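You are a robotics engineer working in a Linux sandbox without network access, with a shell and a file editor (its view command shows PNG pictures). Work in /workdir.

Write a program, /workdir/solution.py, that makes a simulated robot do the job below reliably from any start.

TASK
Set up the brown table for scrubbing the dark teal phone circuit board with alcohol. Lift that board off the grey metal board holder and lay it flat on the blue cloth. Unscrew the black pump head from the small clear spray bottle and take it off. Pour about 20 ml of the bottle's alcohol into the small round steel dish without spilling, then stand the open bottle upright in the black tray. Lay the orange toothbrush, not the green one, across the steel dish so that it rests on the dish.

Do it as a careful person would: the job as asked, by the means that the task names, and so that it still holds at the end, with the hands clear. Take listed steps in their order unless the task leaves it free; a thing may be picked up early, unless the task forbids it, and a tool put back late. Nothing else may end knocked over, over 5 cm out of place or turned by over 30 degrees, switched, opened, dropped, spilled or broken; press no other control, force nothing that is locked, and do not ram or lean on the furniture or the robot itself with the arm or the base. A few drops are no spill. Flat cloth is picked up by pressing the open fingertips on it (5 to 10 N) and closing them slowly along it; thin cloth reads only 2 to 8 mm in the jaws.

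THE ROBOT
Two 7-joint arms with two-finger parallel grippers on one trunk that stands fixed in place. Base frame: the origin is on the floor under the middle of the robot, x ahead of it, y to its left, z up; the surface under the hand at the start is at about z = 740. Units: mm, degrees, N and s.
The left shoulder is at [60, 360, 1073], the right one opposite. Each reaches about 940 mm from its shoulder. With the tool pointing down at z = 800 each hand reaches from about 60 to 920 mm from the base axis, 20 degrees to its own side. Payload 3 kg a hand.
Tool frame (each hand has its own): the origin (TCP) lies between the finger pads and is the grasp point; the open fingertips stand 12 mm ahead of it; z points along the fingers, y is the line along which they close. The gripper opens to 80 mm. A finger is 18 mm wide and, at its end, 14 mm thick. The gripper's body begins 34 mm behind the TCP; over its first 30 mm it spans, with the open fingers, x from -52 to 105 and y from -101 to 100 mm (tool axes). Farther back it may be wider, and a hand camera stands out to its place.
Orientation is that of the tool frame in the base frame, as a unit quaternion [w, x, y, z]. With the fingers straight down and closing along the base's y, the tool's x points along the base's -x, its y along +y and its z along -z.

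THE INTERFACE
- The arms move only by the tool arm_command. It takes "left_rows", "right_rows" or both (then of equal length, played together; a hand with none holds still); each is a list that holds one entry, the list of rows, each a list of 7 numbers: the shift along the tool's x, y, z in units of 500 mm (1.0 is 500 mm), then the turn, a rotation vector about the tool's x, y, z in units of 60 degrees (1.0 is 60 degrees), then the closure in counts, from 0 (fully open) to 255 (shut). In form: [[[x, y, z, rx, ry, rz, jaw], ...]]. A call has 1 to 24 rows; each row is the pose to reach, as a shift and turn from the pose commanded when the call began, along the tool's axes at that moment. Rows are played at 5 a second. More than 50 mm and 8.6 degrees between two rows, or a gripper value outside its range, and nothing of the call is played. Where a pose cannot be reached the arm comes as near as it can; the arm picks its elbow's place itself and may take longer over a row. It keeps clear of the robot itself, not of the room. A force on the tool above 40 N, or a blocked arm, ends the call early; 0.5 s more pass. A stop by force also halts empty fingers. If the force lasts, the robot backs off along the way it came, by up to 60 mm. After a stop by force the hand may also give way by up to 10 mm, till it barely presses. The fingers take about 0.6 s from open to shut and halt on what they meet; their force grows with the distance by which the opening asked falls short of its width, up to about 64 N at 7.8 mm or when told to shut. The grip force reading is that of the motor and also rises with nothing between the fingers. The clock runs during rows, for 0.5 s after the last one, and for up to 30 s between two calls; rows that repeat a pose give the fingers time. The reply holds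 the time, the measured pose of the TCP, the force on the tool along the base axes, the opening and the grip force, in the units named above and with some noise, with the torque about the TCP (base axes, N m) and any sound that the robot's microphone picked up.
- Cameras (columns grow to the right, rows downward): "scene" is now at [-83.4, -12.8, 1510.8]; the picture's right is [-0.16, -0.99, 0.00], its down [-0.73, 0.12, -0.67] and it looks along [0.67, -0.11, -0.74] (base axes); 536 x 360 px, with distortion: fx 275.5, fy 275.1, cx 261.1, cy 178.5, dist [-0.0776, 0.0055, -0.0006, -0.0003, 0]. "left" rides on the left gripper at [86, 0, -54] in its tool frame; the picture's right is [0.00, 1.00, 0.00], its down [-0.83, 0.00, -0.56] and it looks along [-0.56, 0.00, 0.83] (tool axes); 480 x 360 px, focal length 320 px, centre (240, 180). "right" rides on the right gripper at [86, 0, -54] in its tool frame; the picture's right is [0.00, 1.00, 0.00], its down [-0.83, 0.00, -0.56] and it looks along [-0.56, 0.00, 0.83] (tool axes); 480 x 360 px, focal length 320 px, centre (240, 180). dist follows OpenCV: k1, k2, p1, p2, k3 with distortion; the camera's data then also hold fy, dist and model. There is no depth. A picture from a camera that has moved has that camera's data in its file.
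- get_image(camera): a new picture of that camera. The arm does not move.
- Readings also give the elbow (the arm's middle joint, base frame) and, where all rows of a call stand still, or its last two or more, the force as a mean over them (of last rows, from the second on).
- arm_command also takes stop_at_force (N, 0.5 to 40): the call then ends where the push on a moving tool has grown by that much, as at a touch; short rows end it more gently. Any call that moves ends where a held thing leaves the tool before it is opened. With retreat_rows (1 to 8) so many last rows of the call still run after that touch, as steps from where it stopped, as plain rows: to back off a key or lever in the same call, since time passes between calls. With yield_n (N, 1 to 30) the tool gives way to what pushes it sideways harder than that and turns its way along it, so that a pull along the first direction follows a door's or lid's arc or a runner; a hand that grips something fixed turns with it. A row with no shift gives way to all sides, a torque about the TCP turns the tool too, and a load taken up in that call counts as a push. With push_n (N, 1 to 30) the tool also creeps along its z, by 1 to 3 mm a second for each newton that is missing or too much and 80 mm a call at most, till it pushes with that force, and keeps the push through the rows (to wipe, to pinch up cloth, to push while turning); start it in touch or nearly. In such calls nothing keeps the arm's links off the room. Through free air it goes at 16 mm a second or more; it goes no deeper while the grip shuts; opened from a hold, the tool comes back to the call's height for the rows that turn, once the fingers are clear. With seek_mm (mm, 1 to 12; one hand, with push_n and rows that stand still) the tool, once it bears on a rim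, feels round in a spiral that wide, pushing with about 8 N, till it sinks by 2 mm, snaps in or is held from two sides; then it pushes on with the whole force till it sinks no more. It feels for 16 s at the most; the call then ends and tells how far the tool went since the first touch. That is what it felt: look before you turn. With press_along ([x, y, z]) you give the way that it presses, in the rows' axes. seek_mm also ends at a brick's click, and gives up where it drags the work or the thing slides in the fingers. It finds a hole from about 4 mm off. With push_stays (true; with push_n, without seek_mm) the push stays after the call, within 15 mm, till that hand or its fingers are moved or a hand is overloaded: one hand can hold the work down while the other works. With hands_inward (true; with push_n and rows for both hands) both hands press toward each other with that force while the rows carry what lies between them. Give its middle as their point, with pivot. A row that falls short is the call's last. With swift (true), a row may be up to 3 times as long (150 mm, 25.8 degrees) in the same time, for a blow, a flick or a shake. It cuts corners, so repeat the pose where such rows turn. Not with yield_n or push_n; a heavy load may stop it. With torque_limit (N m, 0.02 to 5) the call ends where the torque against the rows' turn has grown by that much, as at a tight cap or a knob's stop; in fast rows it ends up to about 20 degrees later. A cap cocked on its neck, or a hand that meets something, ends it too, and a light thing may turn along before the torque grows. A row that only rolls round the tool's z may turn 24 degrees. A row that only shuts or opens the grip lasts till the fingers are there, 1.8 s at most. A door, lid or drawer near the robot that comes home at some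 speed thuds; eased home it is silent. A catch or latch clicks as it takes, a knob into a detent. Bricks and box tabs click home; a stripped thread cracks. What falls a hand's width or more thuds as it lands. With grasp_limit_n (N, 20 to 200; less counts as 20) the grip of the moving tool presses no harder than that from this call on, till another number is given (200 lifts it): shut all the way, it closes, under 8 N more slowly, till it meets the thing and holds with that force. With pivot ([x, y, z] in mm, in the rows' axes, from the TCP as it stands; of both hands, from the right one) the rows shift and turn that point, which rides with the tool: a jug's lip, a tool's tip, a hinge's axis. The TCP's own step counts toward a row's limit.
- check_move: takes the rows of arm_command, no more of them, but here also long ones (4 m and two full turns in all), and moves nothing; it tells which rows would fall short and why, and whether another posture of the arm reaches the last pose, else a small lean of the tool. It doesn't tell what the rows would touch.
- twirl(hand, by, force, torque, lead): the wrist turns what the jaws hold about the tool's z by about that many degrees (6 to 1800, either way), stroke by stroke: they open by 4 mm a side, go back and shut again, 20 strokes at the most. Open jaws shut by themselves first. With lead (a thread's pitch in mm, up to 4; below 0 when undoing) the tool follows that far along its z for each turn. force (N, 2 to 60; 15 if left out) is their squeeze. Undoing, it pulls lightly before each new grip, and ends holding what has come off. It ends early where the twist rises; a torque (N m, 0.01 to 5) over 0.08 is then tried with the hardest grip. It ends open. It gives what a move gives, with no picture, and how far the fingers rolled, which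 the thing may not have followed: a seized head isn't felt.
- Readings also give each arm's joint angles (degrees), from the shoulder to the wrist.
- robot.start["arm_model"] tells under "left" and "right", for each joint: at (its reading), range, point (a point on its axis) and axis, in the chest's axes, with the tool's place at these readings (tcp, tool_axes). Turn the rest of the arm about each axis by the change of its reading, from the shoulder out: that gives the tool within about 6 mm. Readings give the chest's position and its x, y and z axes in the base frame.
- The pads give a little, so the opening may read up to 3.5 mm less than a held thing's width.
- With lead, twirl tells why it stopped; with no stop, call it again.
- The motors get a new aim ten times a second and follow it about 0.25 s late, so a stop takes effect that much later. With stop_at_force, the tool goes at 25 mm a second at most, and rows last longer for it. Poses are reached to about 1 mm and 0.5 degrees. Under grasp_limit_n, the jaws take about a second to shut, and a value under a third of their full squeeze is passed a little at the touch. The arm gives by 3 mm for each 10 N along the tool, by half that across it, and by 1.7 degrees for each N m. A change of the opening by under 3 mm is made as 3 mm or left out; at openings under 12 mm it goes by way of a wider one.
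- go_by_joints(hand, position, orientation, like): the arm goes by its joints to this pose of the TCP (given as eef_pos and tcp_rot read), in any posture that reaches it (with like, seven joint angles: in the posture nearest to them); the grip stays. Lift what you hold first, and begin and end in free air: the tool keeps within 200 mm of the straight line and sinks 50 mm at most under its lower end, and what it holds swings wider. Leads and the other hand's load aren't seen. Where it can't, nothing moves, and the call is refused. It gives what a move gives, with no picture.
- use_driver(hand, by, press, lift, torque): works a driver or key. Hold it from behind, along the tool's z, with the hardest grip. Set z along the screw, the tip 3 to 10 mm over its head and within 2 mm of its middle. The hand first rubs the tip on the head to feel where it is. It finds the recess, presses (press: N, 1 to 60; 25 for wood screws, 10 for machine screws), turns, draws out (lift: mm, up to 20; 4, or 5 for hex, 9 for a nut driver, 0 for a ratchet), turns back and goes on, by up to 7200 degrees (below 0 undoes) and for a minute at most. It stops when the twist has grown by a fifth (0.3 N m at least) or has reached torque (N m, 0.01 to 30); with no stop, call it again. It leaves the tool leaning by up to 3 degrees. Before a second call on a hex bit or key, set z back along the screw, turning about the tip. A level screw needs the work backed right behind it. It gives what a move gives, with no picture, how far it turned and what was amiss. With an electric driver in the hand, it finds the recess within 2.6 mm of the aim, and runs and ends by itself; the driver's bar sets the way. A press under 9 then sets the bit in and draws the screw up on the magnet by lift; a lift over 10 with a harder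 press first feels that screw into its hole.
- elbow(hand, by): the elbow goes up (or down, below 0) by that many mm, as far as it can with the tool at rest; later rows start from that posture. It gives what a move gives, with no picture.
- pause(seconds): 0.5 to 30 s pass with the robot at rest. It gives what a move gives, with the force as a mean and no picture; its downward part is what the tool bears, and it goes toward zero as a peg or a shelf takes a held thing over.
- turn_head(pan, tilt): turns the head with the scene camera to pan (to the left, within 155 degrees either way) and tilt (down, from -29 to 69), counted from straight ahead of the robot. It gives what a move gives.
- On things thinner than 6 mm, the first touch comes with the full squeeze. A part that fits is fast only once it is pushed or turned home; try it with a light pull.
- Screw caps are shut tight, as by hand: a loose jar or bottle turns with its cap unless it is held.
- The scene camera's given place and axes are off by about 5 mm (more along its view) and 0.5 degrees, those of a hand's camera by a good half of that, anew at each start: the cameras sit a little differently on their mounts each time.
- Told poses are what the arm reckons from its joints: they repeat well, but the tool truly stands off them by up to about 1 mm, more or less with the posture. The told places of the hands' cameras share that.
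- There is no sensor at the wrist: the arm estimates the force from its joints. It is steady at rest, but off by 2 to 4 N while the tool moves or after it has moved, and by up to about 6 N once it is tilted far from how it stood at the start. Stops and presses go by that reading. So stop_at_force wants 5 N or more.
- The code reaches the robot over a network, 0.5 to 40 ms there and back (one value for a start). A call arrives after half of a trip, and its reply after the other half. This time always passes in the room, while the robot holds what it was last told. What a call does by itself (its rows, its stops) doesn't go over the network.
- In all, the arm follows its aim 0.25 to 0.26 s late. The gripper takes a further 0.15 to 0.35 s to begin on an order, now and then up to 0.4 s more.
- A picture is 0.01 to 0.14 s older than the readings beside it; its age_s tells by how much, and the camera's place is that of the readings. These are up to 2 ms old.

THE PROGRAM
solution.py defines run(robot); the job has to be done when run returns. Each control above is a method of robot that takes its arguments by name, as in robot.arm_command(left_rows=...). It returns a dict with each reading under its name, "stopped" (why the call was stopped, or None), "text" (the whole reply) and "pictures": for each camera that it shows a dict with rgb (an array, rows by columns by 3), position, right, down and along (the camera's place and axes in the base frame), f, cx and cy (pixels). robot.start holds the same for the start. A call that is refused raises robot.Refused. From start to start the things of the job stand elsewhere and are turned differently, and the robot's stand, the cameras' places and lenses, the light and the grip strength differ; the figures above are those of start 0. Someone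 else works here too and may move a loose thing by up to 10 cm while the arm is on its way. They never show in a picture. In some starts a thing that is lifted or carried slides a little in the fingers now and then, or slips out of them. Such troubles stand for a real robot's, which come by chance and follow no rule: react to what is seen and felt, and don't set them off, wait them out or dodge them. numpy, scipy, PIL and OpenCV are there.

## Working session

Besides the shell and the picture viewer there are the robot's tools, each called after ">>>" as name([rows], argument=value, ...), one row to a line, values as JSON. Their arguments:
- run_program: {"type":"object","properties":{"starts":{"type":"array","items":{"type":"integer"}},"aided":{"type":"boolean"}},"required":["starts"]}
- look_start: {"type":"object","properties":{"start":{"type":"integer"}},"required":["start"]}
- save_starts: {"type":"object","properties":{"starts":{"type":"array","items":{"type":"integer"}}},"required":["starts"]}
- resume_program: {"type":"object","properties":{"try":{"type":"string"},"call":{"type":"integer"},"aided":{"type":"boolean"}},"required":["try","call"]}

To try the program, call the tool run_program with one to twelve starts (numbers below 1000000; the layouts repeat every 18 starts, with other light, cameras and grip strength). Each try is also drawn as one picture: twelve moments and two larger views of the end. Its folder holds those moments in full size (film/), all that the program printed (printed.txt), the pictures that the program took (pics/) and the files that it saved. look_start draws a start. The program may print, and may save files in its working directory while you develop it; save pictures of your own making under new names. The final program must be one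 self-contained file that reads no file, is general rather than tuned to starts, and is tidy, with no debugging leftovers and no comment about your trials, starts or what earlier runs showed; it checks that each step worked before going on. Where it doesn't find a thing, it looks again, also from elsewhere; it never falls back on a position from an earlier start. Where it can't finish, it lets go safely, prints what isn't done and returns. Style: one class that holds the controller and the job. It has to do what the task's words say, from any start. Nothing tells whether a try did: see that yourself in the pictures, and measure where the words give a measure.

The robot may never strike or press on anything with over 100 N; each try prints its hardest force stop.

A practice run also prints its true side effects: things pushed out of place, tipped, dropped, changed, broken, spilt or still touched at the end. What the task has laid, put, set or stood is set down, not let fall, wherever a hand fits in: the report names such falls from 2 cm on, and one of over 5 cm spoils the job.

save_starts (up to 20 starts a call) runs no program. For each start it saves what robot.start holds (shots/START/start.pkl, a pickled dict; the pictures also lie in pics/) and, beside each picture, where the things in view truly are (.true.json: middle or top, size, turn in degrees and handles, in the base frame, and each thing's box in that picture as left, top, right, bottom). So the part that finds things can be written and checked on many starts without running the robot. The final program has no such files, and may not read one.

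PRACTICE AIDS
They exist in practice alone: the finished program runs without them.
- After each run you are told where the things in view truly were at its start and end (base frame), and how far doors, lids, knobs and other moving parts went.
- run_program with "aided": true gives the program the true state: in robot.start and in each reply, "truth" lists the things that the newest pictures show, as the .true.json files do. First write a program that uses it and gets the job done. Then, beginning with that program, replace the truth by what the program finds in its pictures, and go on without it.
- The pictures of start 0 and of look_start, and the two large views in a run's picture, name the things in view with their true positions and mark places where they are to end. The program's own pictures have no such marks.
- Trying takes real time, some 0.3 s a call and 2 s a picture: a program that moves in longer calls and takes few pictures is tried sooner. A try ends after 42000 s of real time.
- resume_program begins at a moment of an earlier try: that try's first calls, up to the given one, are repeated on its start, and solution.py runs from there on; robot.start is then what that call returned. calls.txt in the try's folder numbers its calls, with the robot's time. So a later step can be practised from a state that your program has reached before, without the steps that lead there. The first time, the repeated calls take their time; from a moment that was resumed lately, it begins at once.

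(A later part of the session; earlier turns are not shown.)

View /workdir/pics/m0.png

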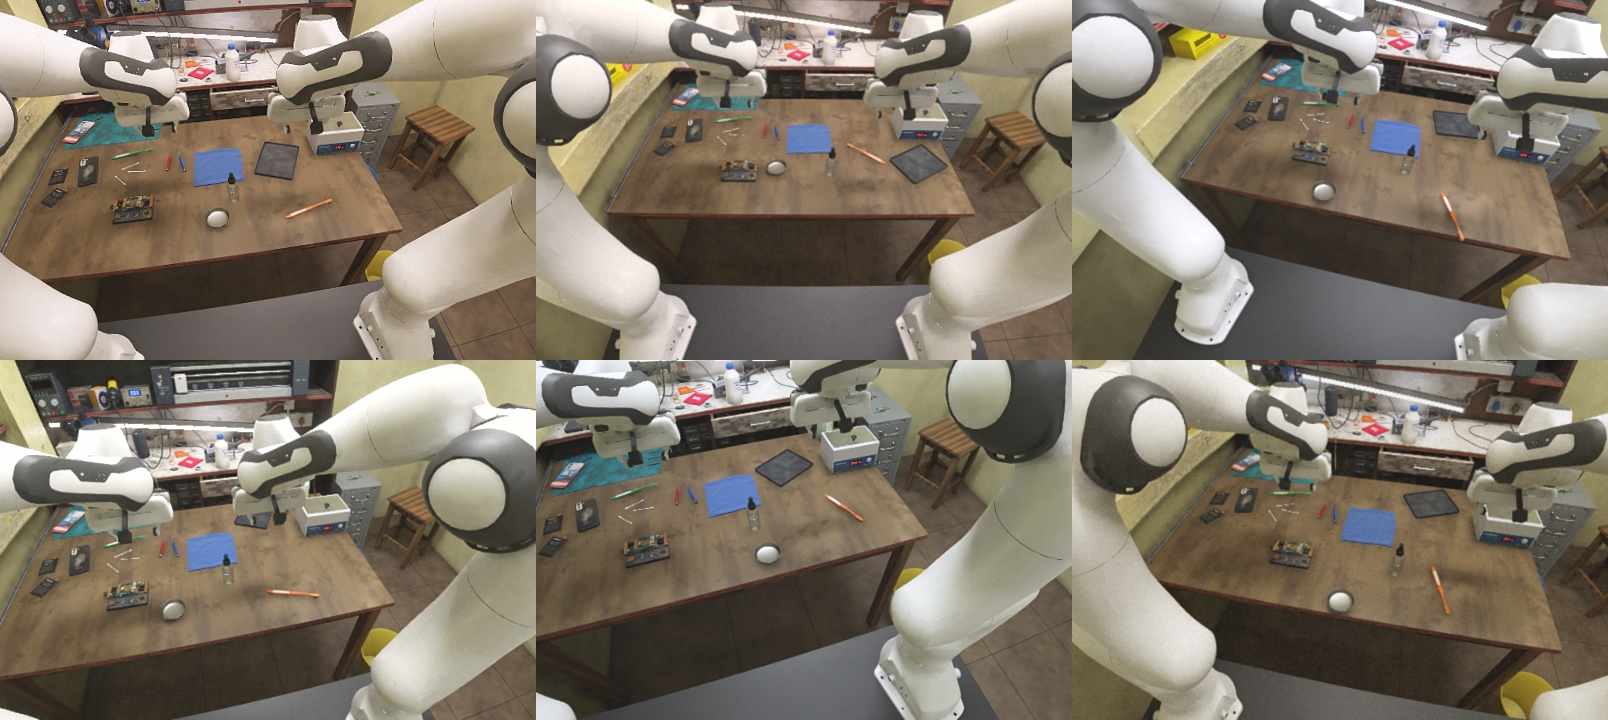

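View /workdir/pics/m1.png

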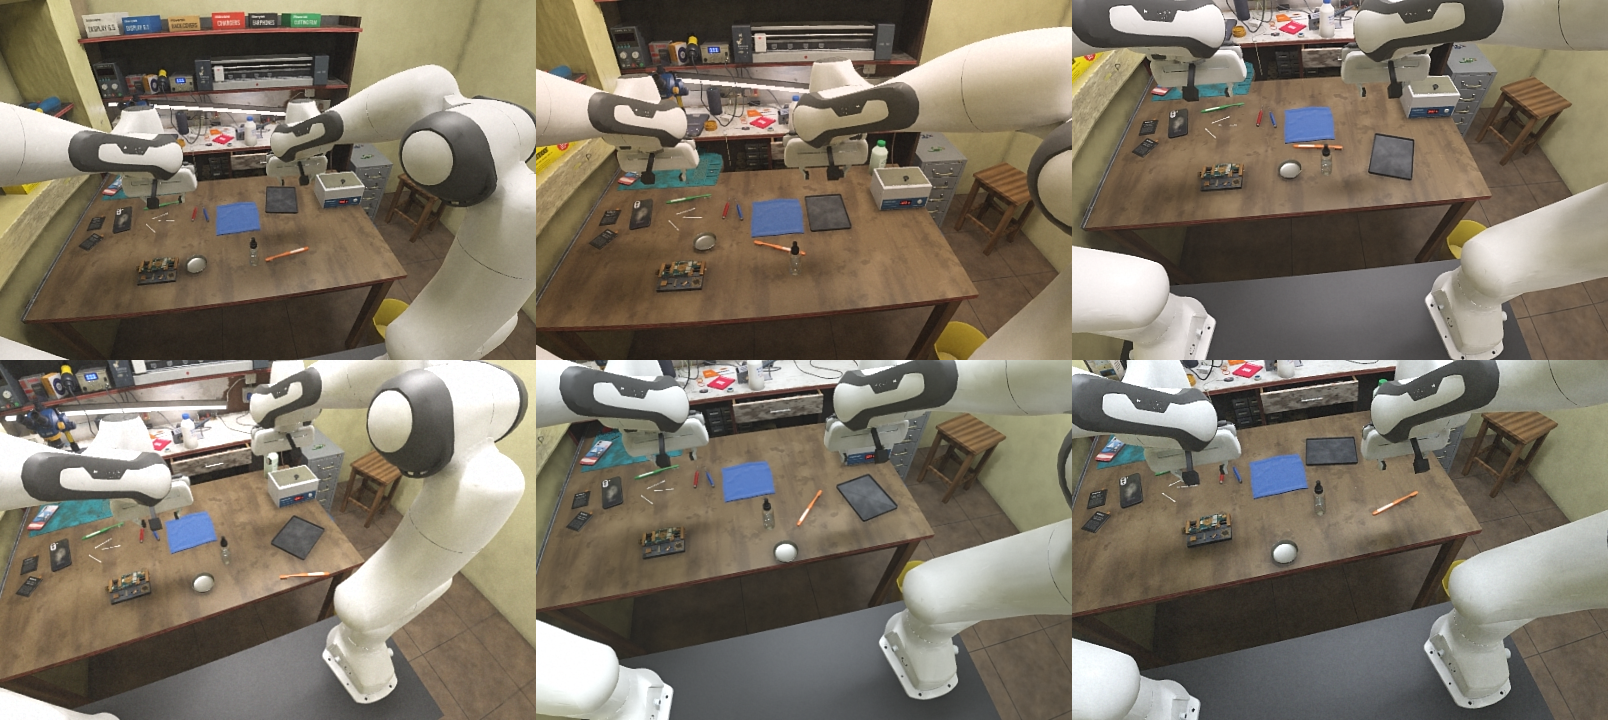

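View /workdir/pics/m2.png

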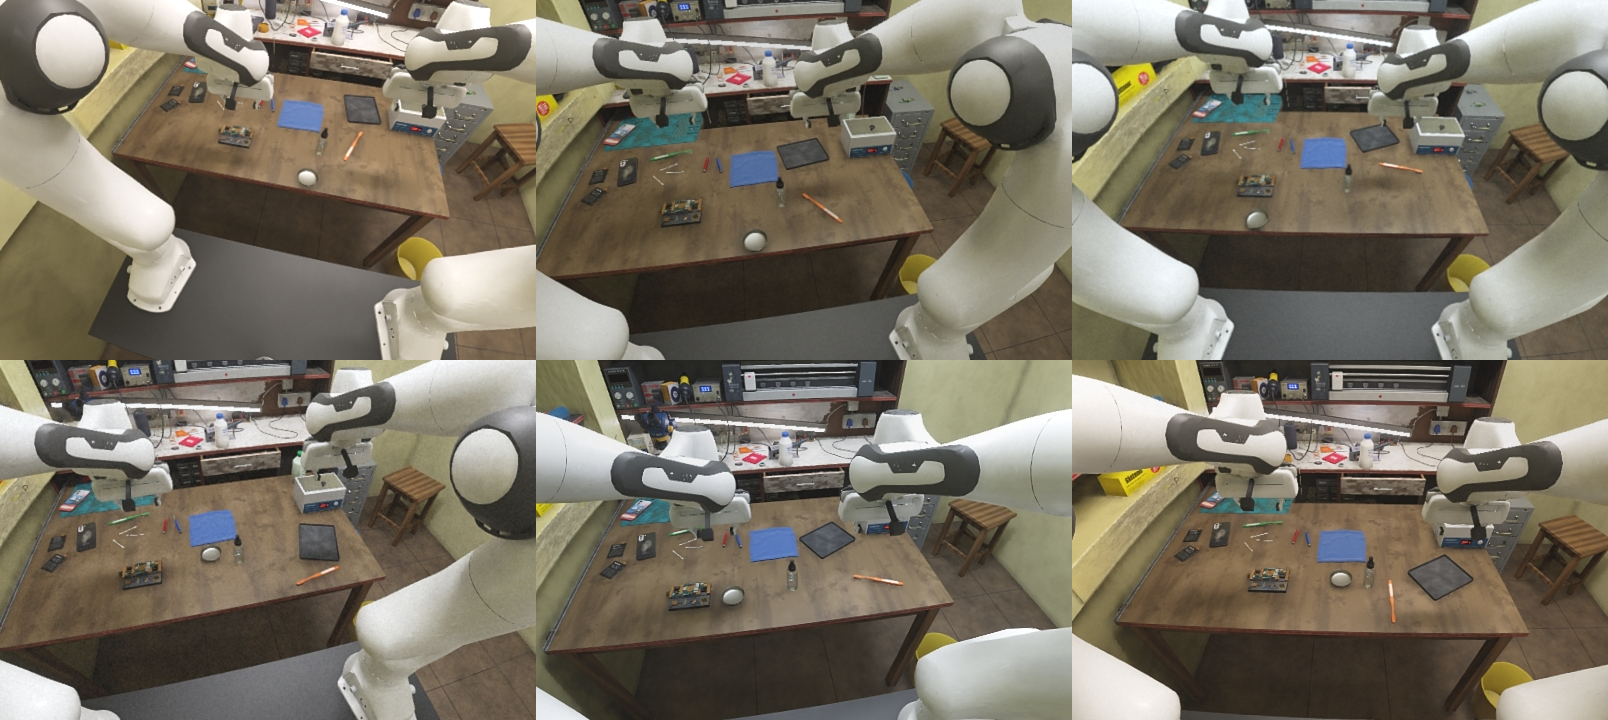

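```bash
cd /workdir; python3 -c "
import pickle,json
seen=set()
for i in range(18):
    for c in ['scene','left','right']:
        for t in json.load(open(f'shots/{i}/pics/000_{c}.true.json'))['things']:
            if t['name'] not in seen or t['name'] in ('ultrasonic cleaner',):
                seen.add(t['name']); print(i,c,t)
"
```

```text
0 scene {'name': 'phone mainboard', 'centre': [549.0, 350.0, 766.0], 'size': [118.0, 50.0, 3.0], 'yaw': -90.0, 'tilt': 1, 'foot_top_z': [763.0, 769.0], 'box': [115, 195, 150, 210]}
0 scene {'name': 'microfibre cloth', 'centre': [703.0, 48.0, 743.0], 'corners': [[795.0, -42.0, 743.0], [791.0, 143.0, 743.0], [605.0, 141.0, 743.0], [609.0, -45.0, 743.0]], 'top_z': 745.0, 'own_corners': [[605.0, 141.0, 743.0], [609.0, -45.0, 743.0], [795.0, -42.0, 743.0], [791.0, 143.0, 743.0]], 'lies_open': 1.0, 'box': [194, 147, 244, 188]}
0 scene {'name': 'small spray bottle', 'centre': [528.0, 0.0, 792.0], 'size': [38.0, 38.0, 104.0], 'yaw': -90.0, 'tilt': 0, 'foot_top_z': [740.0, 844.0], 'box': [227, 181, 239, 203]}
0 scene {'name': 'steel parts dish', 'centre': [447.0, 62.0, 749.0], 'size': [80.0, 80.0, 19.0], 'yaw': -167.0, 'tilt': 0, 'foot_top_z': [740.0, 759.0], 'box': [206, 208, 229, 228]}
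0 scene {'name': 'black board tray', 'top': [694.0, -191.0, 744.0], 'size': [136.0, 176.0], 'yaw': -112.0}
0 scene {'name': 'toothbrush', 'centre': [438.0, -250.0, 748.0], 'size': [179.0, 15.0, 16.0], 'yaw': -76.0, 'tilt': 0, 'foot_top_z': [740.0, 756.0], 'box': [286, 199, 332, 219]}
0 scene {'name': 'spray pump head', 'centre': [528.0, 0.0, 800.0], 'size': [25.0, 25.0, 106.0], 'yaw': -90.0, 'tilt': 0, 'foot_top_z': [747.0, 853.0], 'box': [228, 177, 236, 188]}
0 scene {'name': 'right holder jaw', 'centre': [549.0, 321.0, 757.0], 'moves': 'slides', 'axis': [0.0, -1.0, 0.0], 'now': 0.0, 'shut_open': [-4.0, 16.0], 'box': [138, 202, 145, 209]}
0 scene {'name': 'flat precision screwdriver', 'centre': [756.0, 194.0, 746.0], 'size': [131.0, 14.0, 12.0], 'yaw': 14.0, 'tilt': 0, 'foot_top_z': [740.0, 752.0], 'box': [177, 150, 186, 172]}
0 scene {'name': 'cross precision screwdriver', 'centre': [771.0, 240.0, 746.0], 'size': [131.0, 14.0, 12.0], 'yaw': -6.0, 'tilt': 0, 'foot_top_z': [740.0, 752.0], 'box': [165, 149, 173, 172]}
0 scene {'name': 'circuit board holder', 'centre': [529.0, 350.0, 752.0], 'size': [136.0, 93.0, 24.0], 'yaw': -90.0, 'tilt': 0, 'foot_top_z': [740.0, 763.0], 'box': [111, 195, 155, 225]}
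0 scene {'name': 'left holder jaw', 'centre': [549.0, 379.0, 757.0], 'moves': 'slides', 'axis': [0.0, 1.0, 0.0], 'now': 0.0, 'shut_open': [-4.0, 16.0], 'box': [121, 198, 127, 211]}
0 scene {'name': 'holder screw knob', 'centre': [549.0, 393.0, 751.0], 'handles': [[549.0, 430.0, 751.0]], 'moves': 'turns', 'axis': [0.0, 1.0, 0.0], 'pivot': [549.0, 430.0, 751.0], 'now': 0.0, 'shut_open': [-480.0, 1920.0], 'box': [110, 201, 156, 210]}
0 scene {'name': 'cotton swab', 'centre': [726.0, 368.0, 742.0], 'size': [74.0, 4.0, 4.0], 'yaw': -96.0, 'tilt': 15, 'foot_top_z': [739.0, 745.0]}
0 scene {'name': 'chip clamp slider', 'centre': [501.0, 395.0, 757.0], 'handles': [[501.0, 395.0, 758.0]], 'moves': 'slides', 'axis': [0.0, -1.0, 0.0], 'now': 0.0, 'shut_open': [0.0, 20.0], 'box': [115, 214, 121, 219]}
1 scene {'name': 'spray button', 'centre': [600.0, -129.0, 865.0], 'handles': [[600.0, -129.0, 872.0]], 'moves': 'slides', 'axis': [0.0, 0.0, -1.0], 'now': -0.0, 'shut_open': [0.0, 4.0]}
1 scene {'name': 'chip clamp lever', 'centre': [569.0, 204.0, 757.0], 'handles': [[573.0, 201.0, 758.0]], 'moves': 'turns', 'axis': [0.0, 0.0, 1.0], 'pivot': [565.0, 207.0, 756.0], 'now': 0.0, 'shut_open': [0.0, 80.0]}
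5 scene {'name': 'cleaner lid', 'centre': [809.0, -440.0, 856.0], 'handles': [[780.0, -440.0, 871.0]], 'moves': 'turns', 'axis': [0.0, 1.0, 0.0], 'pivot': [868.0, -440.0, 856.0], 'now': -0.0, 'shut_open': [0.0, 105.0], 'box': [413, 143, 469, 164]}
6 scene {'name': 'board tray', 'centre': [842.0, -221.0, 747.0], 'size': [150.0, 190.0, 14.0], 'yaw': 80.0, 'tilt': 0, 'foot_top_z': [740.0, 754.0], 'box': [265, 186, 298, 214]}
9 scene {'name': 'ultrasonic cleaner', 'centre': [760.0, -490.0, 796.0], 'size': [190.0, 130.0, 113.0], 'yaw': -90.0, 'tilt': 0, 'foot_top_z': [740.0, 853.0], 'box': [268, 105, 319, 148]}
9 left {'name': 'ultrasonic cleaner', 'centre': [760.0, -490.0, 796.0], 'size': [190.0, 130.0, 113.0], 'yaw': -90.0, 'tilt': 0, 'foot_top_z': [740.0, 853.0]}
9 right {'name': 'ultrasonic cleaner', 'centre': [760.0, -490.0, 796.0], 'size': [190.0, 130.0, 113.0], 'yaw': -90.0, 'tilt': 0, 'foot_top_z': [740.0, 853.0], 'box': [18, 138, 211, 266]}
```

```bash
mkdir -p /workdir/dev; cd /workdir; cat > dev/base.py <<'EOF'
import numpy as np, cv2, json, pickle
from scipy.spatial.transform import Rotation as Rot
def Rq(q): return Rot.from_quat([q[1],q[2],q[3],q[0]]).as_matrix()
def qR(R):
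    q=Rot.from_matrix(R).as_quat(); return [float(q[3]),float(q[0]),float(q[1]),float(q[2])]
DOWN=np.diag([-1.,1,-1])
def Rz(a): return Rot.from_euler('z',a,degrees=True).as_matrix()
def Ry(a): return Rot.from_euler('y',a,degrees=True).as_matrix()
def Rx(a): return Rot.from_euler('x',a,degrees=True).as_matrix()
def ori(az,tilt=0,roll=0): return Rz(az)@Ry(-tilt)@DOWN@Rz(roll)
class C:
    def __init__(s,robot):
        s.r=robot; s.last=robot.start; s.jaw={'left':0,'right':0}; s.truth={}
        s.note(robot.start)
    def note(s,rep):
        if 'left_eef_pos' in rep: s.last=rep
        tr=rep.get('truth')
        if tr:
            if isinstance(tr,dict): tr=tr.get('things',tr)
            for t in tr: s.truth[t['name']]=t
        return rep
    def pose(s,h): return np.array(s.last[h+'_eef_pos']),Rq(s.last[h+'_tcp_rot'])
    def move(s,h,p,R=None,jaw=None,step=40,astep=7,**kw):
        for it in range(6):
            p0,R0=s.pose(h)
            if R is None: R=R0
            if jaw is not None: s.jaw[h]=jaw
            d=R0.T@(np.array(p,float)-p0); w=Rot.from_matrix(R0.T@R).as_rotvec(degrees=True)
            n=max(1,int(np.ceil(max(np.linalg.norm(d)/step,np.linalg.norm(w)/astep))))
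            rows=[[*(d*k/n/500),*(w*k/n/60),s.jaw[h]] for k in range(1,min(n,24)+1)]
            rep=s.note(s.r.arm_command(**{h+'_rows':[[[float(x) for x in r] for r in rows]]},**kw))
            if n<=24 or rep['stopped']: break
        p1,R1=s.pose(h)
        print('move',h,np.round(p,1),'err',np.round(p1-p,1),round(float(np.degrees(Rot.from_matrix(R1.T@R).magnitude())),1),rep['stopped'],rep[h+'_joint angles'],rep[h+'_force'],rep[h+'_finger_gap'])
        return rep
    def look(s,cam):
        rep=s.note(s.r.get_image(camera=cam)); return rep['pictures'][cam]
    def aim(s,h,target,R,dist):
        cam=np.array([86,0,-54.]); al=np.array([-.563,0,.826])
        return s.move(h,np.array(target,float)-R@(cam+al*dist),R)
EOF
cat > solution.py <<'EOF'
exec(open('/workdir/dev/base.py').read())
def run(robot):
    c=C(robot)
    import os; print(os.getcwd(), [a for a in dir(robot) if not a.startswith('__')])
    print(type(robot.start['truth']), str(robot.start['truth'])[:300])
    b=np.array(c.truth['phone mainboard']['centre']); bo=np.array(c.truth['small spray bottle']['centre'])
    rep=c.aim('left',b,ori(0,-34),200)
    print(rep['text'], rep.keys(), rep['pictures'].keys())
    rep=c.look('left'); 
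    c.aim('left',b,ori(0,15),190); c.look('left')
    c.aim('left',b,ori(-90,0),190); c.look('left')
    c.move('left',[500,350,1000],ori(0))
    c.aim('right',bo+[0,0,20],ori(45,25),220); c.look('right')
    c.aim('right',c.truth['toothbrush']['centre'],ori(0,-20),220); c.look('right')
    c.aim('right',c.truth['steel parts dish']['centre'],ori(45,-10),220); c.look('right')
    print(robot.get_image(camera='scene')['text'])
EOF
```

```text
(no output)
```

>>> run_program(starts=[0], aided=true)

```text
start 0: the program ran to its end; ended at 16 s after 14 calls; force stops 0; side effects: none; picture: runs/002_start0/film.png
truly, at the start (base frame, mm): phone mainboard middle [549.0, 350.0, 766.0], turned -90.0 degrees; microfibre cloth middle [703.0, 48.0, 743.0], its own corners [[605.0, 141.0, 743.0], [609.0, -45.0, 743.0], [795.0, -42.0, 743.0], [791.0, 143.0, 743.0]], 100% lying open; small spray bottle middle [528.0, 0.0, 792.0], turned -90.0 degrees; steel parts dish middle [447.0, 62.0, 749.0], turned -167.0 degrees; black board tray top [694.0, -191.0, 744.0], turned -112.0 degrees; toothbrush middle [438.0, -250.0, 748.0], turned -76.0 degrees; spray pump head middle [528.0, 0.0, 800.0], turned -90.0 degrees; right holder jaw middle [549.0, 321.0, 757.0], slid to 0.0 (shut -4.0, open 16.0); flat precision screwdriver middle [756.0, 194.0, 746.0], turned 14.0 degrees; cross precision screwdriver middle [771.0, 240.0, 746.0], turned -6.0 degrees; circuit board holder middle [529.0, 350.0, 752.0], turned -90.0 degrees; left holder jaw middle [549.0, 379.0, 757.0], slid to 0.0 (shut -4.0, open 16.0); holder screw knob middle [549.0, 393.0, 751.0], turned to 0.0 degrees (shut -480.0, open 1920.0); cotton swab middle [726.0, 368.0, 742.0], turned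 -96.0 degrees; chip clamp slider middle [501.0, 395.0, 757.0], slid to 0.0 (shut 0.0, open 20.0); cotton swab middle [688.0, 429.0, 742.0], turned -138.0 degrees
truly, at the end (base frame, mm): phone mainboard middle [549.0, 350.0, 766.0], turned -90.0 degrees; microfibre cloth middle [703.0, 48.0, 743.0], its own corners [[605.0, 141.0, 743.0], [609.0, -45.0, 743.0], [795.0, -42.0, 743.0], [791.0, 143.0, 743.0]], 100% lying open; small spray bottle middle [528.0, 0.0, 792.0], turned -90.0 degrees; steel parts dish middle [447.0, 62.0, 749.0], turned -167.0 degrees; black board tray top [694.0, -191.0, 744.0], turned -112.0 degrees; toothbrush middle [438.0, -250.0, 748.0], turned -76.0 degrees; spray pump head middle [528.0, 0.0, 800.0], turned -90.0 degrees; chip clamp lever middle [497.0, 333.0, 757.0], turned to 0.0 degrees (shut 0.0, open 80.0); chip clamp slider middle [501.0, 395.0, 757.0], slid to 0.0 (shut 0.0, open 20.0); right holder jaw middle [549.0, 321.0, 757.0], slid to 0.0 (shut -4.0, open 16.0); left holder jaw middle [549.0, 379.0, 757.0], slid to 0.0 (shut -4.0, open 16.0); circuit board holder middle [529.0, 350.0, 752.0], turned -90.0 degrees; holder screw knob middle [549.0, 393.0, 751.0], turned to 0.0 degrees (shut -480.0, open 1920.0); cotton swab middle [688.0, 429.0, 742.0], turned -138.0 degrees; flat precision screwdriver middle [756.0, 194.0, 746.0], turned 14.0 degrees; cross precision screwdriver middle [771.0, 240.0, 746.0], turned -6.0 degrees
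truly, parts that move: right holder jaw slides from -4 (shut) to 16 (open) mm: 0 at the start, 0 to 0 on the way, 0 at the end; left holder jaw slides from -4 (shut) to 16 (open) mm: 0 at the start, 0 to 0 on the way, 0 at the end; holder screw knob turns from -480 (shut) to 1920 (open) degrees: 0 at the start, 0 to 0 on the way, 0 at the end; chip clamp slider slides from 0 (shut) to 20 (open) mm: 0 at the start, 0 to 0 on the way, 0 at the end; chip clamp lever turns from 0 (shut) to 80 (open) degrees: 0 at the start, 0 to 0 on the way, 0 at the end; spray button slides from 0 (shut) to 4 (open) mm: -0 at the start, -0 to -0 on the way, -0 at the end; cleaner lid turns from 0 (shut) to 105 (open) degrees: -0 at the start, -0 to -0 on the way, -0 at the end
0 ['Refused', '_answer', '_n', 'start']
<class 'list'> [{'name': 'phone mainboard', 'centre': [549.0, 350.0, 766.0], 'size': [118.0, 50.0, 3.0], 'yaw': -90.0, 'tilt': 1, 'foot_top_z': [763.0, 769.0]}, {'name': 'microfibre cloth', 'centre': [703.0, 48.0, 743.0], 'corners': [[795.0, -42.0, 743.0], [791.0, 143.0, 743.0], [605.0, 141.0, 743.0], [609.0, -45.
move left [589.1 350.  873.1] err [0.2 0.1 0.7] 0.2 None [1.2, 31.6, -0.4, 101.8, 0.7, 80.3, 0.4] [-1.8, -0.8, -2.1] 80.0
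t: 1.7
left_eef_pos: [589.3, 350.1, 873.8]
left_tcp_rot: [-0.291, 0.001, 0.957, -0.001]
left_force: [-1.8, -0.8, -2.1]
left_ft_torque: [-0.03, -0.15, 0.17]
left_finger_gap: 80.0
left_gripper_force: 0.1
left_joint angles: [1.2, 31.6, -0.4, 101.8, 0.7, 80.3, 0.4]
left_elbow: [296.1, 356.0, 1298.9]
right_eef_pos: [503.3, -215.1, 1047.1]
right_tcp_rot: [0.0, 0.0, 1.0, 0.0]
right_force: [0.1, -0.9, 0.4]
right_ft_torque: [0.02, 0.06, -0.22]
right_finger_gap: 80.0
right_gripper_force: 0.0
right_joint angles: [10.9, -12.3, 7.0, 136.0, 1.8, 56.2, 16.8]
right_elbow: [70.0, -348.0, 1399.0]
left joints allow a turn about the tool's z of: [250.0, -150.0]
chest position: [-0.2, -0.3, 1073.0]
chest axes: [[1.0, 0.0001, 0.0002], [-0.0001, 1.0, 0.0003], [-0.0002, -0.0003, 1.0]]
head pan, tilt: [-9.1, 47.6] dict_keys(['stopped', 'text', 't', 'left_eef_pos', 'left_tcp_rot', 'left_force', 'left_ft_torque', 'left_finger_gap', 'left_gripper_force', 'left_joint angles', 'left_elbow', 'right_eef_pos', 'right_tcp_rot', 'right_force', 'right_ft_torque', 'right_finger_gap', 'right_gripper_force', 'right_joint angles', 'right_elbow', "left joints allow a turn about the tool's z of", 'chest position', 'chest axes', 'head pan, tilt', 'truth', 'pictures']) dict_keys([])
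move left [502.1 350.  860. ] err [-0.6  0.3 -0.1] 0.1 None [2.9, 5.3, -2.2, 157.6, -3.7, 2.0, 4.4] [-1.6, 1.2, -0.6] 80.0
move left [549.  371.  868.9] err [-0.3 -0.2 -0.7] 0.2 None [-17.0, 11.1, 15.1, 139.6, -5.7, 29.9, -87.4] [-3.9, -0.7, -0.1] 80.0
move left [ 500  350 1000] err [0.6 0.1 0.6] 0.5 None [-15.0, -13.5, 16.2, 144.4, 5.0, 48.4, -2.1] [-2.1, 0.8, -1.7] 80.0
move right [465.6 -62.4 911.8] err [ 0.3  0.4 -0.4] 0.2 None [23.3, 5.0, 17.9, 149.9, 32.8, 0.5, -37.1] [1.2, -1.3, 0.7] 80.0
move right [ 446.1 -250.   881. ] err [-1.6 -0.4  0.9] 0.4 None [16.5, 4.2, -2.3, 142.6, 6.3, 52.6, 9.8] [-1.3, 0.2, 1.9] 80.0
move right [436.3  51.3 881.4] err [-0.4  0.8  0.1] 0.4 None [34.5, 22.3, 13.5, 117.1, -5.9, 51.5, 6.3] [-0.2, -1.0, -0.5] 80.0
taken
```

```bash
cd /workdir; ls -R runs/002_start0 | head -50; cat runs/002_start0/calls.txt | cut -c1-200; cat > dev/mont.py <<'EOF'
import sys
from PIL import Image
out=sys.argv[1]; cols=int(sys.argv[2]); sc=float(sys.argv[3]); fs=sys.argv[4:]
ims=[Image.open(f).convert('RGB') for f in fs]
ims=[i.resize((int(i.width*sc),int(i.height*sc)),Image.BICUBIC) for i in ims]
w=max(i.width for i in ims);h=max(i.height for i in ims)
W=Image.new('RGB',(w*cols,h*((len(ims)+cols-1)//cols)))
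for k,i in enumerate(ims): W.paste(i,((k%cols)*w,(k//cols)*h))
W.save(out)
EOF
python3 dev/mont.py pics/a.png 3 1.25 $(ls runs/002_start0/pics/*.png | grep -v 000_ | head -6)
```

```text
runs/002_start0:
calls.txt
film
film.png
pics
printed.txt
solution.py

runs/002_start0/film:
00_0s.png
01_0s.png
02_7s.png
03_7s.png
04_7s.png
05_12s.png
06_12s.png
07_16s.png
08_16s.png
09_16s.png
10_16s.png
11_16s.png

runs/002_start0/pics:
000_left.json
000_left.png
000_right.json
000_right.png
000_scene.json
000_scene.png
002_left.json
002_left.png
004_left.json
004_left.png
007_left.json
007_left.png
011_right.json
011_right.png
013_right.json
013_right.png
015_right.json
015_right.png
016_scene.json
016_scene.png
1 1.7 s arm_command
2 1.7 s get_image
3 3.6 s arm_command
4 3.6 s get_image
5 6.8 s arm_command
6 6.8 s get_image
7 9.9 s arm_command
8 12.0 s arm_command
9 12.0 s get_image
10 14.3 s arm_command
11 14.3 s get_image
12 16.4 s arm_command
13 16.4 s get_image
14 16.4 s get_image
```

View /workdir/pics/a.png

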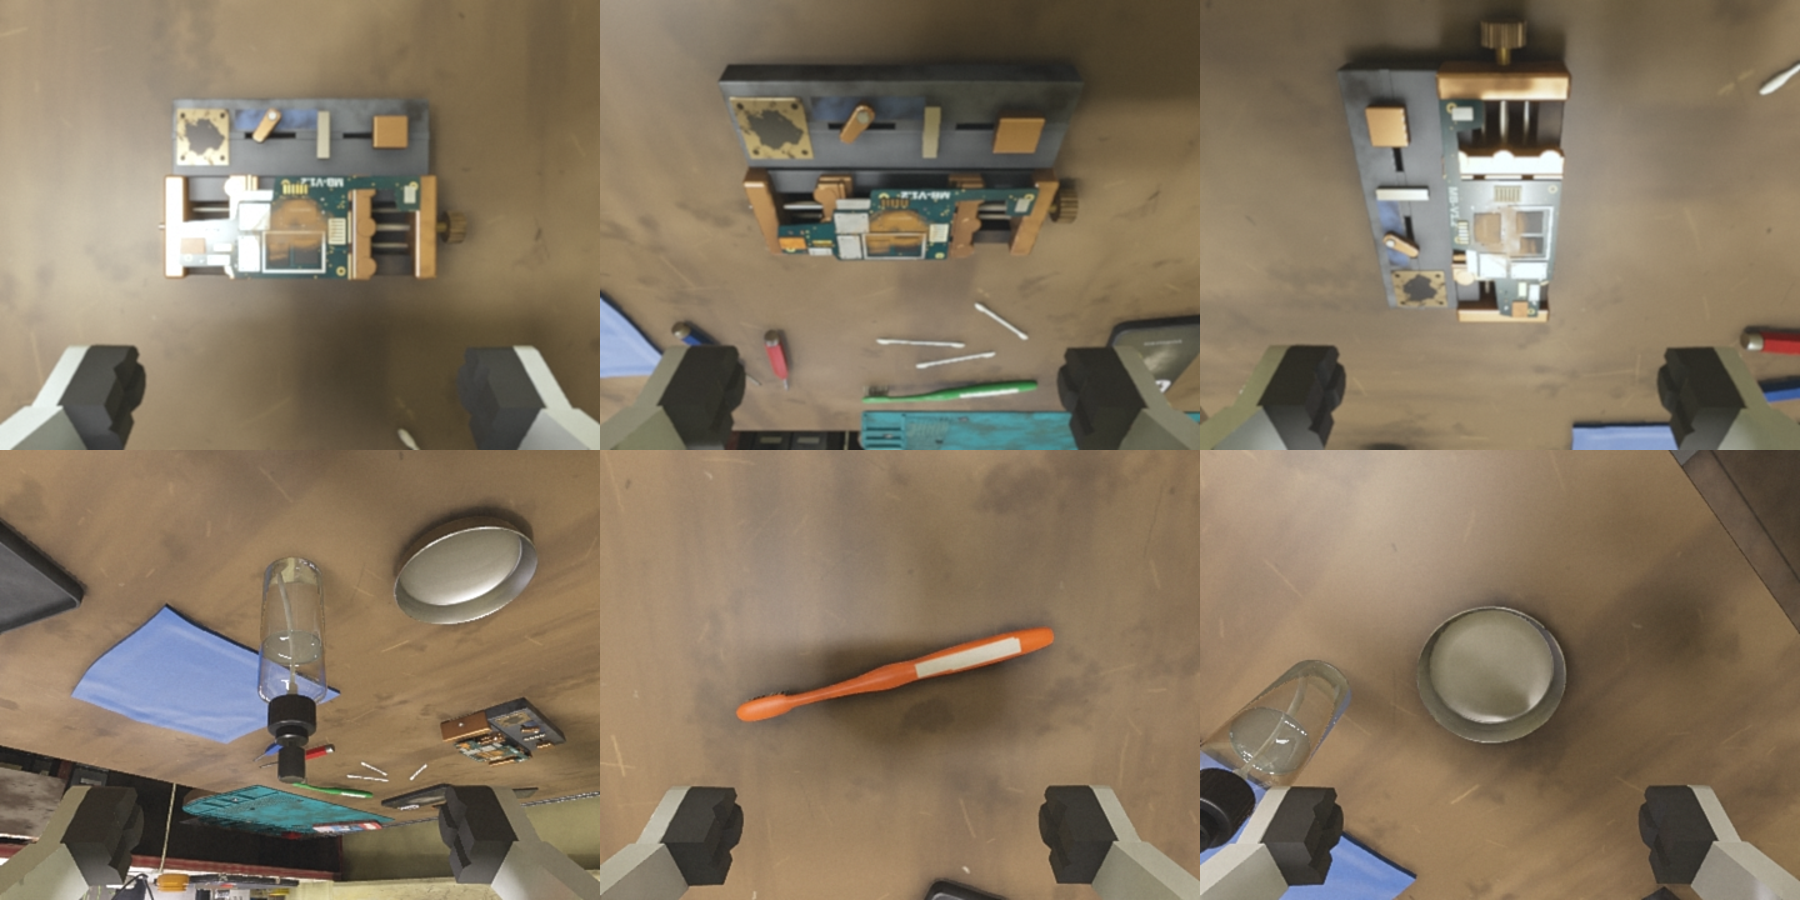

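```bash
cd /workdir; cat > solution.py <<'EOF'
exec(open('/workdir/dev/base.py').read())
def run(robot):
    c=C(robot)
    b=np.array(c.truth['phone mainboard']['centre']); bo=np.array(c.truth['small spray bottle']['centre'])
    c.aim('left',b,ori(0,-10),140); c.look('left')
    c.move('left',b+[60,0,90],ori(0,-30))
    c.move('left',b+[20,0,120],ori(90,0))
    c.aim('left',b,ori(170,20),150); c.look('left')
    c.move('left',b+[0,0,150],ori(90,0))
    c.move('left',b+[0,0,150],ori(-90,0))
    c.aim('left',b,ori(-90,25),160); c.look('left')
    c.move('left',[500,250,1000],ori(-60))
    c.aim('left',bo+[0,0,20],ori(-60,50),200); c.look('left')
    c.aim('right',c.truth['toothbrush']['centre'],ori(14,20),170); c.look('right')
    c.look('scene')
EOF
```

```text
(no output)
```

>>> run_program(starts=[1], aided=true)

```text
start 1: the program ran to its end; ended at 26 s after 17 calls; force stops 0; side effects: none; picture: runs/003_start1/film.png
truly, at the start (base frame, mm): phone mainboard middle [621.0, 221.0, 766.0], turned -90.0 degrees; microfibre cloth middle [803.0, -52.0, 743.0], its own corners [[705.0, 41.0, 743.0], [709.0, -145.0, 743.0], [895.0, -142.0, 743.0], [891.0, 43.0, 743.0]], 100% lying open; small spray bottle middle [600.0, -129.0, 792.0], turned -90.0 degrees; steel parts dish middle [620.0, 79.0, 749.0], turned 16.0 degrees; black board tray top [651.0, -495.0, 744.0], turned 29.0 degrees; toothbrush middle [702.0, -288.0, 748.0], turned 52.0 degrees; spray button middle [600.0, -129.0, 865.0], slid to -0.0 (shut 0.0, open 4.0); spray pump head middle [600.0, -129.0, 800.0], turned -90.0 degrees; right holder jaw middle [621.0, 192.0, 757.0], slid to 0.0 (shut -4.0, open 16.0); left holder jaw middle [621.0, 250.0, 757.0],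 slid to 0.0 (shut -4.0, open 16.0); chip clamp lever middle [569.0, 204.0, 757.0], turned to 0.0 degrees (shut 0.0, open 80.0); circuit board holder middle [601.0, 221.0, 752.0], turned -90.0 degrees; holder screw knob middle [621.0, 264.0, 751.0], turned to 0.0 degrees (shut -480.0, open 1920.0); chip clamp slider middle [573.0, 266.0, 757.0], slid to 0.0 (shut 0.0, open 20.0); cotton swab middle [788.0, 329.0, 742.0], turned -138.0 degrees; cotton swab middle [826.0, 268.0, 742.0], turned -96.0 degrees
truly, at the end (base frame, mm): phone mainboard middle [621.0, 221.0, 766.0], turned -90.0 degrees; microfibre cloth middle [803.0, -52.0, 743.0], its own corners [[705.0, 41.0, 743.0], [709.0, -145.0, 743.0], [895.0, -142.0, 743.0], [891.0, 43.0, 743.0]], 100% lying open; small spray bottle middle [600.0, -129.0, 792.0], turned -90.0 degrees; black board tray top [651.0, -495.0, 744.0], turned 29.0 degrees; toothbrush middle [702.0, -288.0, 748.0], turned 52.0 degrees; spray button middle [600.0, -129.0, 865.0], slid to -0.0 (shut 0.0, open 4.0); spray pump head middle [600.0, -129.0, 800.0], turned -90.0 degrees; board tray middle [651.0, -495.0, 747.0], turned 29.0 degrees; circuit board holder middle [601.0, 221.0, 752.0], turned -90.0 degrees; cleaner lid middle [859.0, -540.0, 856.0], turned to -0.0 degrees (shut 0.0, open 105.0); ultrasonic cleaner middle [860.0, -540.0, 796.0], turned -90.0 degrees; cleaner start button middle [792.0, -601.0, 780.0], slid to -0.0 (shut 0.0, open 2.0); cleaning fluid bottle middle [1045.0, -510.0, 820.0], turned -90.0 degrees; green bottle cap middle [1045.0, -510.0, 896.0], turned -90.0 degrees
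truly, parts that move: spray button slides from 0 (shut) to 4 (open) mm: -0 at the start, -0 to -0 on the way, -0 at the end; right holder jaw slides from -4 (shut) to 16 (open) mm: 0 at the start, 0 to 0 on the way, 0 at the end; left holder jaw slides from -4 (shut) to 16 (open) mm: 0 at the start, 0 to 0 on the way, 0 at the end; chip clamp lever turns from 0 (shut) to 80 (open) degrees: 0 at the start, 0 to 0 on the way, 0 at the end; holder screw knob turns from -480 (shut) to 1920 (open) degrees: 0 at the start, 0 to 0 on the way, 0 at the end; chip clamp slider slides from 0 (shut) to 20 (open) mm: 0 at the start, 0 to 0 on the way, 0 at the end; cleaner lid turns from 0 (shut) to 105 (open) degrees: -0 at the start, -0 to -0 on the way, -0 at the end; cleaner start button slides from 0 (shut) to 2 (open) mm: -0 at the start, -0 to -0 on the way, -0 at the end
move left [638.8 221.  825.5] err [0.7 0.6 0.3] 0.2 None [9.0, 32.9, 4.2, 108.6, -0.3, 48.3, 12.9] [-0.9, -1.5, 0.8] 80.0
move left [681. 221. 856.] err [-0.4 -0.1 -0.2] 0.4 None [7.4, 49.3, 5.0, 73.6, 2.3, 86.6, 11.0] [0.0, -1.0, 1.7] 80.0
move left [641. 221. 886.] err [-0.5 -1.  -0.9] 0.2 None [25.8, 23.4, -12.5, 116.8, 7.6, 40.6, 98.6] [0.2, -0.2, -0.1] 80.0
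move left [643.1 217.1 832.2] err [-0.6  2.5 17.3] 26.1 None [73.7, 96.4, -93.6, 97.9, 85.1, 104.0, 118.8] [-0.5, -1.1, 1.6] 80.0
move left [621. 221. 916.] err [ 0.3 -0.8 -0.1] 0.0 None [84.8, 76.0, -89.2, 114.6, 77.6, 83.5, 60.9] [0.6, -0.4, 0.6] 80.0
move left [621. 221. 916.] err [-0.6 -0.1  0.1] 0.2 None [83.9, 61.0, -81.7, 115.8, 66.0, 71.0, -115.6] [0.7, -1.2, 0.8] 80.0
move left [621.  257.7 835.1] err [ 0.1  0.1 -0.4] 0.2 None [65.2, 54.2, -67.0, 117.9, 84.3, 73.2, -135.9] [-0.4, -1.6, 1.7] 80.0
move left [ 500  250 1000] err [ 0.1  0.2 -0.2] 0.4 None [108.8, 60.3, -104.6, 137.1, 59.6, 77.2, -89.0] [-1.0, 0.3, -0.4] 80.0
move left [548.9 -40.4 863.1] err [-1.3 -0.4 -0.2] 0.5 None [104.9, 60.2, -69.0, 125.2, 135.0, 55.5, -105.6] [-1.3, 1.4, 3.3] 80.0
move right [ 664.5 -297.4  825.9] err [-0.3  0.3  0.4] 0.3 None [0.0, 29.0, 5.8, 127.3, 2.4, 4.2, -11.8] [-1.8, -0.7, 1.1] 80.0
```

```bash
cd /workdir; python3 dev/mont.py pics/a.png 3 1.25 $(ls runs/003_start1/pics/*.png | grep -v 000_ | head -6)
```

```text
(no output)
```

View /workdir/pics/a.png

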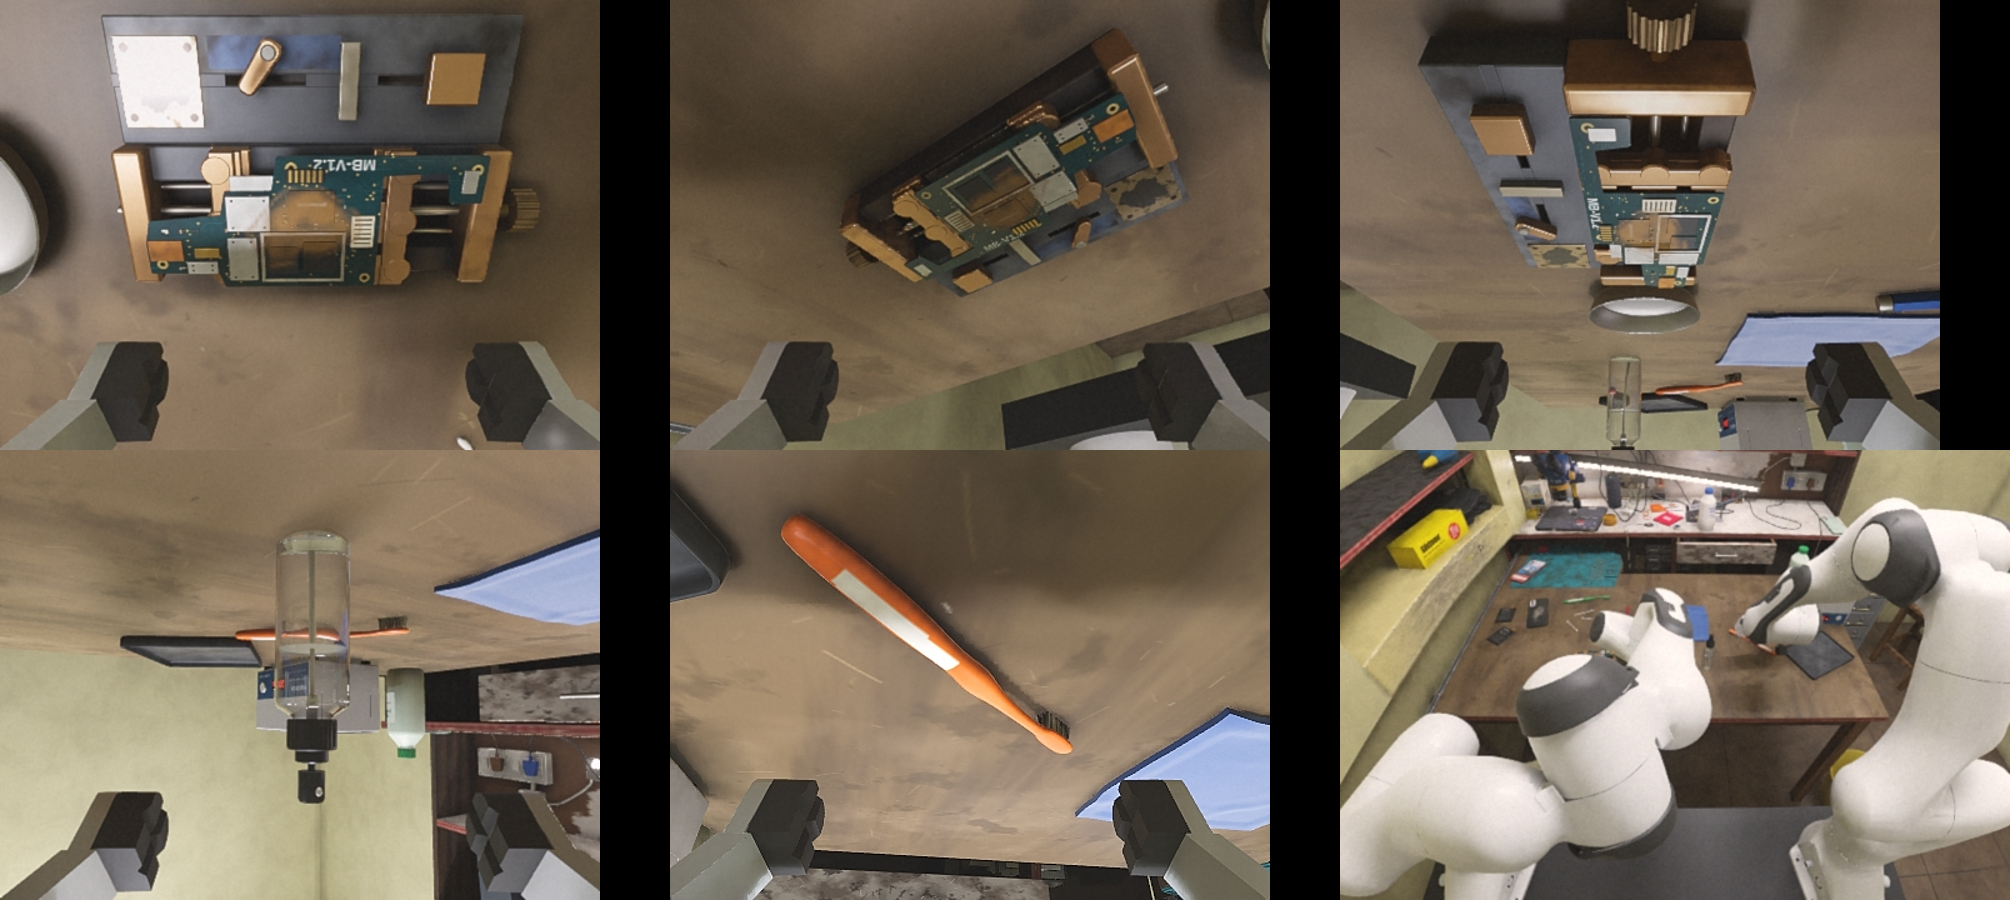

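```bash
cd /workdir; cat >> dev/base.py <<'EOF'
class Kin:
    def __init__(s,m,chest=(0,0,1073.)):
        s.at=np.array(m['at']); s.rng=np.array(m['range']); s.pt=np.array(m['point'])+chest; s.ax=np.array(m['axis']); s.ax/=np.linalg.norm(s.ax,axis=1)[:,None]
        s.tcp=np.array(m['tcp'])+chest; s.R=np.array(m['tool_axes']).T
        s.K=[np.array([[0,-a[2],a[1]],[a[2],0,-a[0]],[-a[1],a[0],0]]) for a in s.ax]
    def fk(s,q):
        R=np.eye(3);t=np.zeros(3);P=[];A=[]
        for i,a in enumerate(np.radians(q-s.at)):
            P.append(R@s.pt[i]+t);A.append(R@s.ax[i])
            Ri=np.eye(3)+np.sin(a)*s.K[i]+(1-np.cos(a))*s.K[i]@s.K[i]
            t=t+R@(s.pt[i]-Ri@s.pt[i]);R=R@Ri
        return R@s.tcp+t,R@s.R,np.array(P),np.array(A)
    def ik(s,p,R,q,like=None,it=60,margin=3):
        q=np.array(q,float); like=q.copy() if like is None else np.array(like,float)
        for k in range(it):
            p1,R1,P,A=s.fk(q)
            e=np.r_[(p-p1)/300,Rot.from_matrix(R@R1.T).as_rotvec()]
            J=np.vstack([np.cross(A,p1-P).T/300,A.T])
            Ji=J.T@np.linalg.inv(J@J.T+1e-3*np.eye(6))
            mid=s.rng.mean(1); half=(s.rng[:,1]-s.rng[:,0])/2; u=(q-mid)/half
            g=np.radians(like-q)*0.05-0.3*u**11
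            dq=Ji@e+((np.eye(7)-Ji@J)@g if k<it-8 else 0)
            dq*=min(1,0.3/max(np.abs(dq).max(),1e-9))
            q=np.clip(q+np.degrees(dq),s.rng[:,0]+margin,s.rng[:,1]-margin)
        p1,R1,P,A=s.fk(q)
        return q,np.linalg.norm(p-p1)+5*np.degrees(Rot.from_matrix(R@R1.T).magnitude()),P
EOF
cat > dev/t1.py <<'EOF'
exec(open('/workdir/dev/base.py').read())
np.set_printoptions(suppress=True,precision=0,linewidth=200)
s=pickle.load(open('shots/0/start.pkl','rb'))
L=Kin(s['arm_model']['left']);Rr=Kin(s['arm_model']['right'])
p,R,_,_=L.fk(np.array([104.9, 60.2, -69.0, 125.2, 135.0, 55.5, -105.6])); print(p,np.degrees(Rot.from_matrix(R@ori(-60,50).T).magnitude()))
for pos in [(550,0,880),(600,0,900),(650,0,900),(550,-50,950)]:
  for az in [-30,-45,-60,-75,-90]:
    # follow from down to horizontal
    q=L.at
    out=[]
    for tilt in [0,30,60,75,90]:
        q,e,P=L.ik(np.array(pos,float),ori(az,tilt),q,it=40)
    print(pos,az,q,round(e,1),'elbow',P[3],'wrist',P[4])
EOF
python3 dev/t1.py
```

```text
[548. -40. 863.] 0.48475359658797373
(550, 0, 880) -30 [111.  96. -63. 136.  31. -30.  85.] 243.7 elbow [  19.   44. 1002.] wrist [372. 161. 878.]
(550, 0, 880) -45 [-39.  96.  63. 135. -31. -30. -84.] 213.6 elbow [ 348.  497. 1003.] wrist [351. 125. 877.]
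(550, 0, 880) -60 [-42.  96.  61. 131. -46. -30. -67.] 54.1 elbow [ 339.  514. 1000.] wrist [389. 153. 853.]
(550, 0, 880) -75 [-55.  96.  69. 133. -25.  -7. -95.] 127.2 elbow [ 303.  570. 1011.] wrist [438. 214. 914.]
(550, 0, 880) -90 [ -49.   90.   73.  125.   35.   19. -136.] 0.0 elbow [ 326.  548. 1048.] wrist [489. 207. 944.]
(600, 0, 900) -30 [ 98.  90. -61. 134.  25. -30.  69.] 366.2 elbow [  88.   37. 1035.] wrist [406. 201. 873.]
(600, 0, 900) -45 [-36.  96.  68. 128. -29. -30. -80.] 176.4 elbow [ 356.  482. 1009.] wrist [398. 109. 895.]
(600, 0, 900) -60 [-39.  96.  64. 123. -50. -30. -57.] 21.1 elbow [ 347.  500. 1004.] wrist [438. 147. 857.]
(600, 0, 900) -75 [ -50.   96.   78.  126.    5.   -3. -116.] 93.2 elbow [ 321.  549. 1023.] wrist [484. 196. 968.]
(600, 0, 900) -90 [ -45.   86.   74.  116.   36.   25. -133.] 0.0 elbow [ 340.  528. 1073.] wrist [535. 207. 959.]
(650, 0, 900) -30 [ 63.  55. -30. 131.  11. -30.  24.] 497.6 elbow [ 234.  113. 1197.] wrist [397. 178. 845.]
(650, 0, 900) -45 [-33.  96.  69. 118. -31. -30. -74.] 124.9 elbow [ 363.  464. 1011.] wrist [452. 101. 891.]
(650, 0, 900) -60 [-34.  96.  63. 109. -64. -30. -37.] 0.4 elbow [ 357.  475. 1002.] wrist [501. 153. 830.]
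(650, 0, 900) -75 [ -44.   96.   81.  114.   36.    6. -138.] 25.7 elbow [ 341.  521. 1027.] wrist [543. 188. 976.]
(650, 0, 900) -90 [ -39.   84.   72.  106.   37.   31. -130.] 0.0 elbow [ 354.  501. 1082.] wrist [582. 207. 956.]
(550, -50, 950) -30 [112.  96. -73. 136.  21. -30.  84.] 231.2 elbow [  18.   41. 1016.] wrist [392. 138. 943.]
(550, -50, 950) -45 [-19.  64.  55. 142. -19. -30. -48.] 427.3 elbow [ 371.  395. 1168.] wrist [308. 112. 903.]
(550, -50, 950) -60 [-35.  96.  73. 133. -26. -30. -79.] 91.5 elbow [ 360.  476. 1015.] wrist [373.  91. 936.]
(550, -50, 950) -75 [-42.  96.  72. 129. -44. -16. -66.] 40.5 elbow [ 344.  511. 1015.] wrist [429. 138. 925.]
(550, -50, 950) -90 [ -43.   87.   81.  124.   43.   13. -136.] 0.0 elbow [ 346.  517. 1079.] wrist [ 489.  157. 1013.]
```

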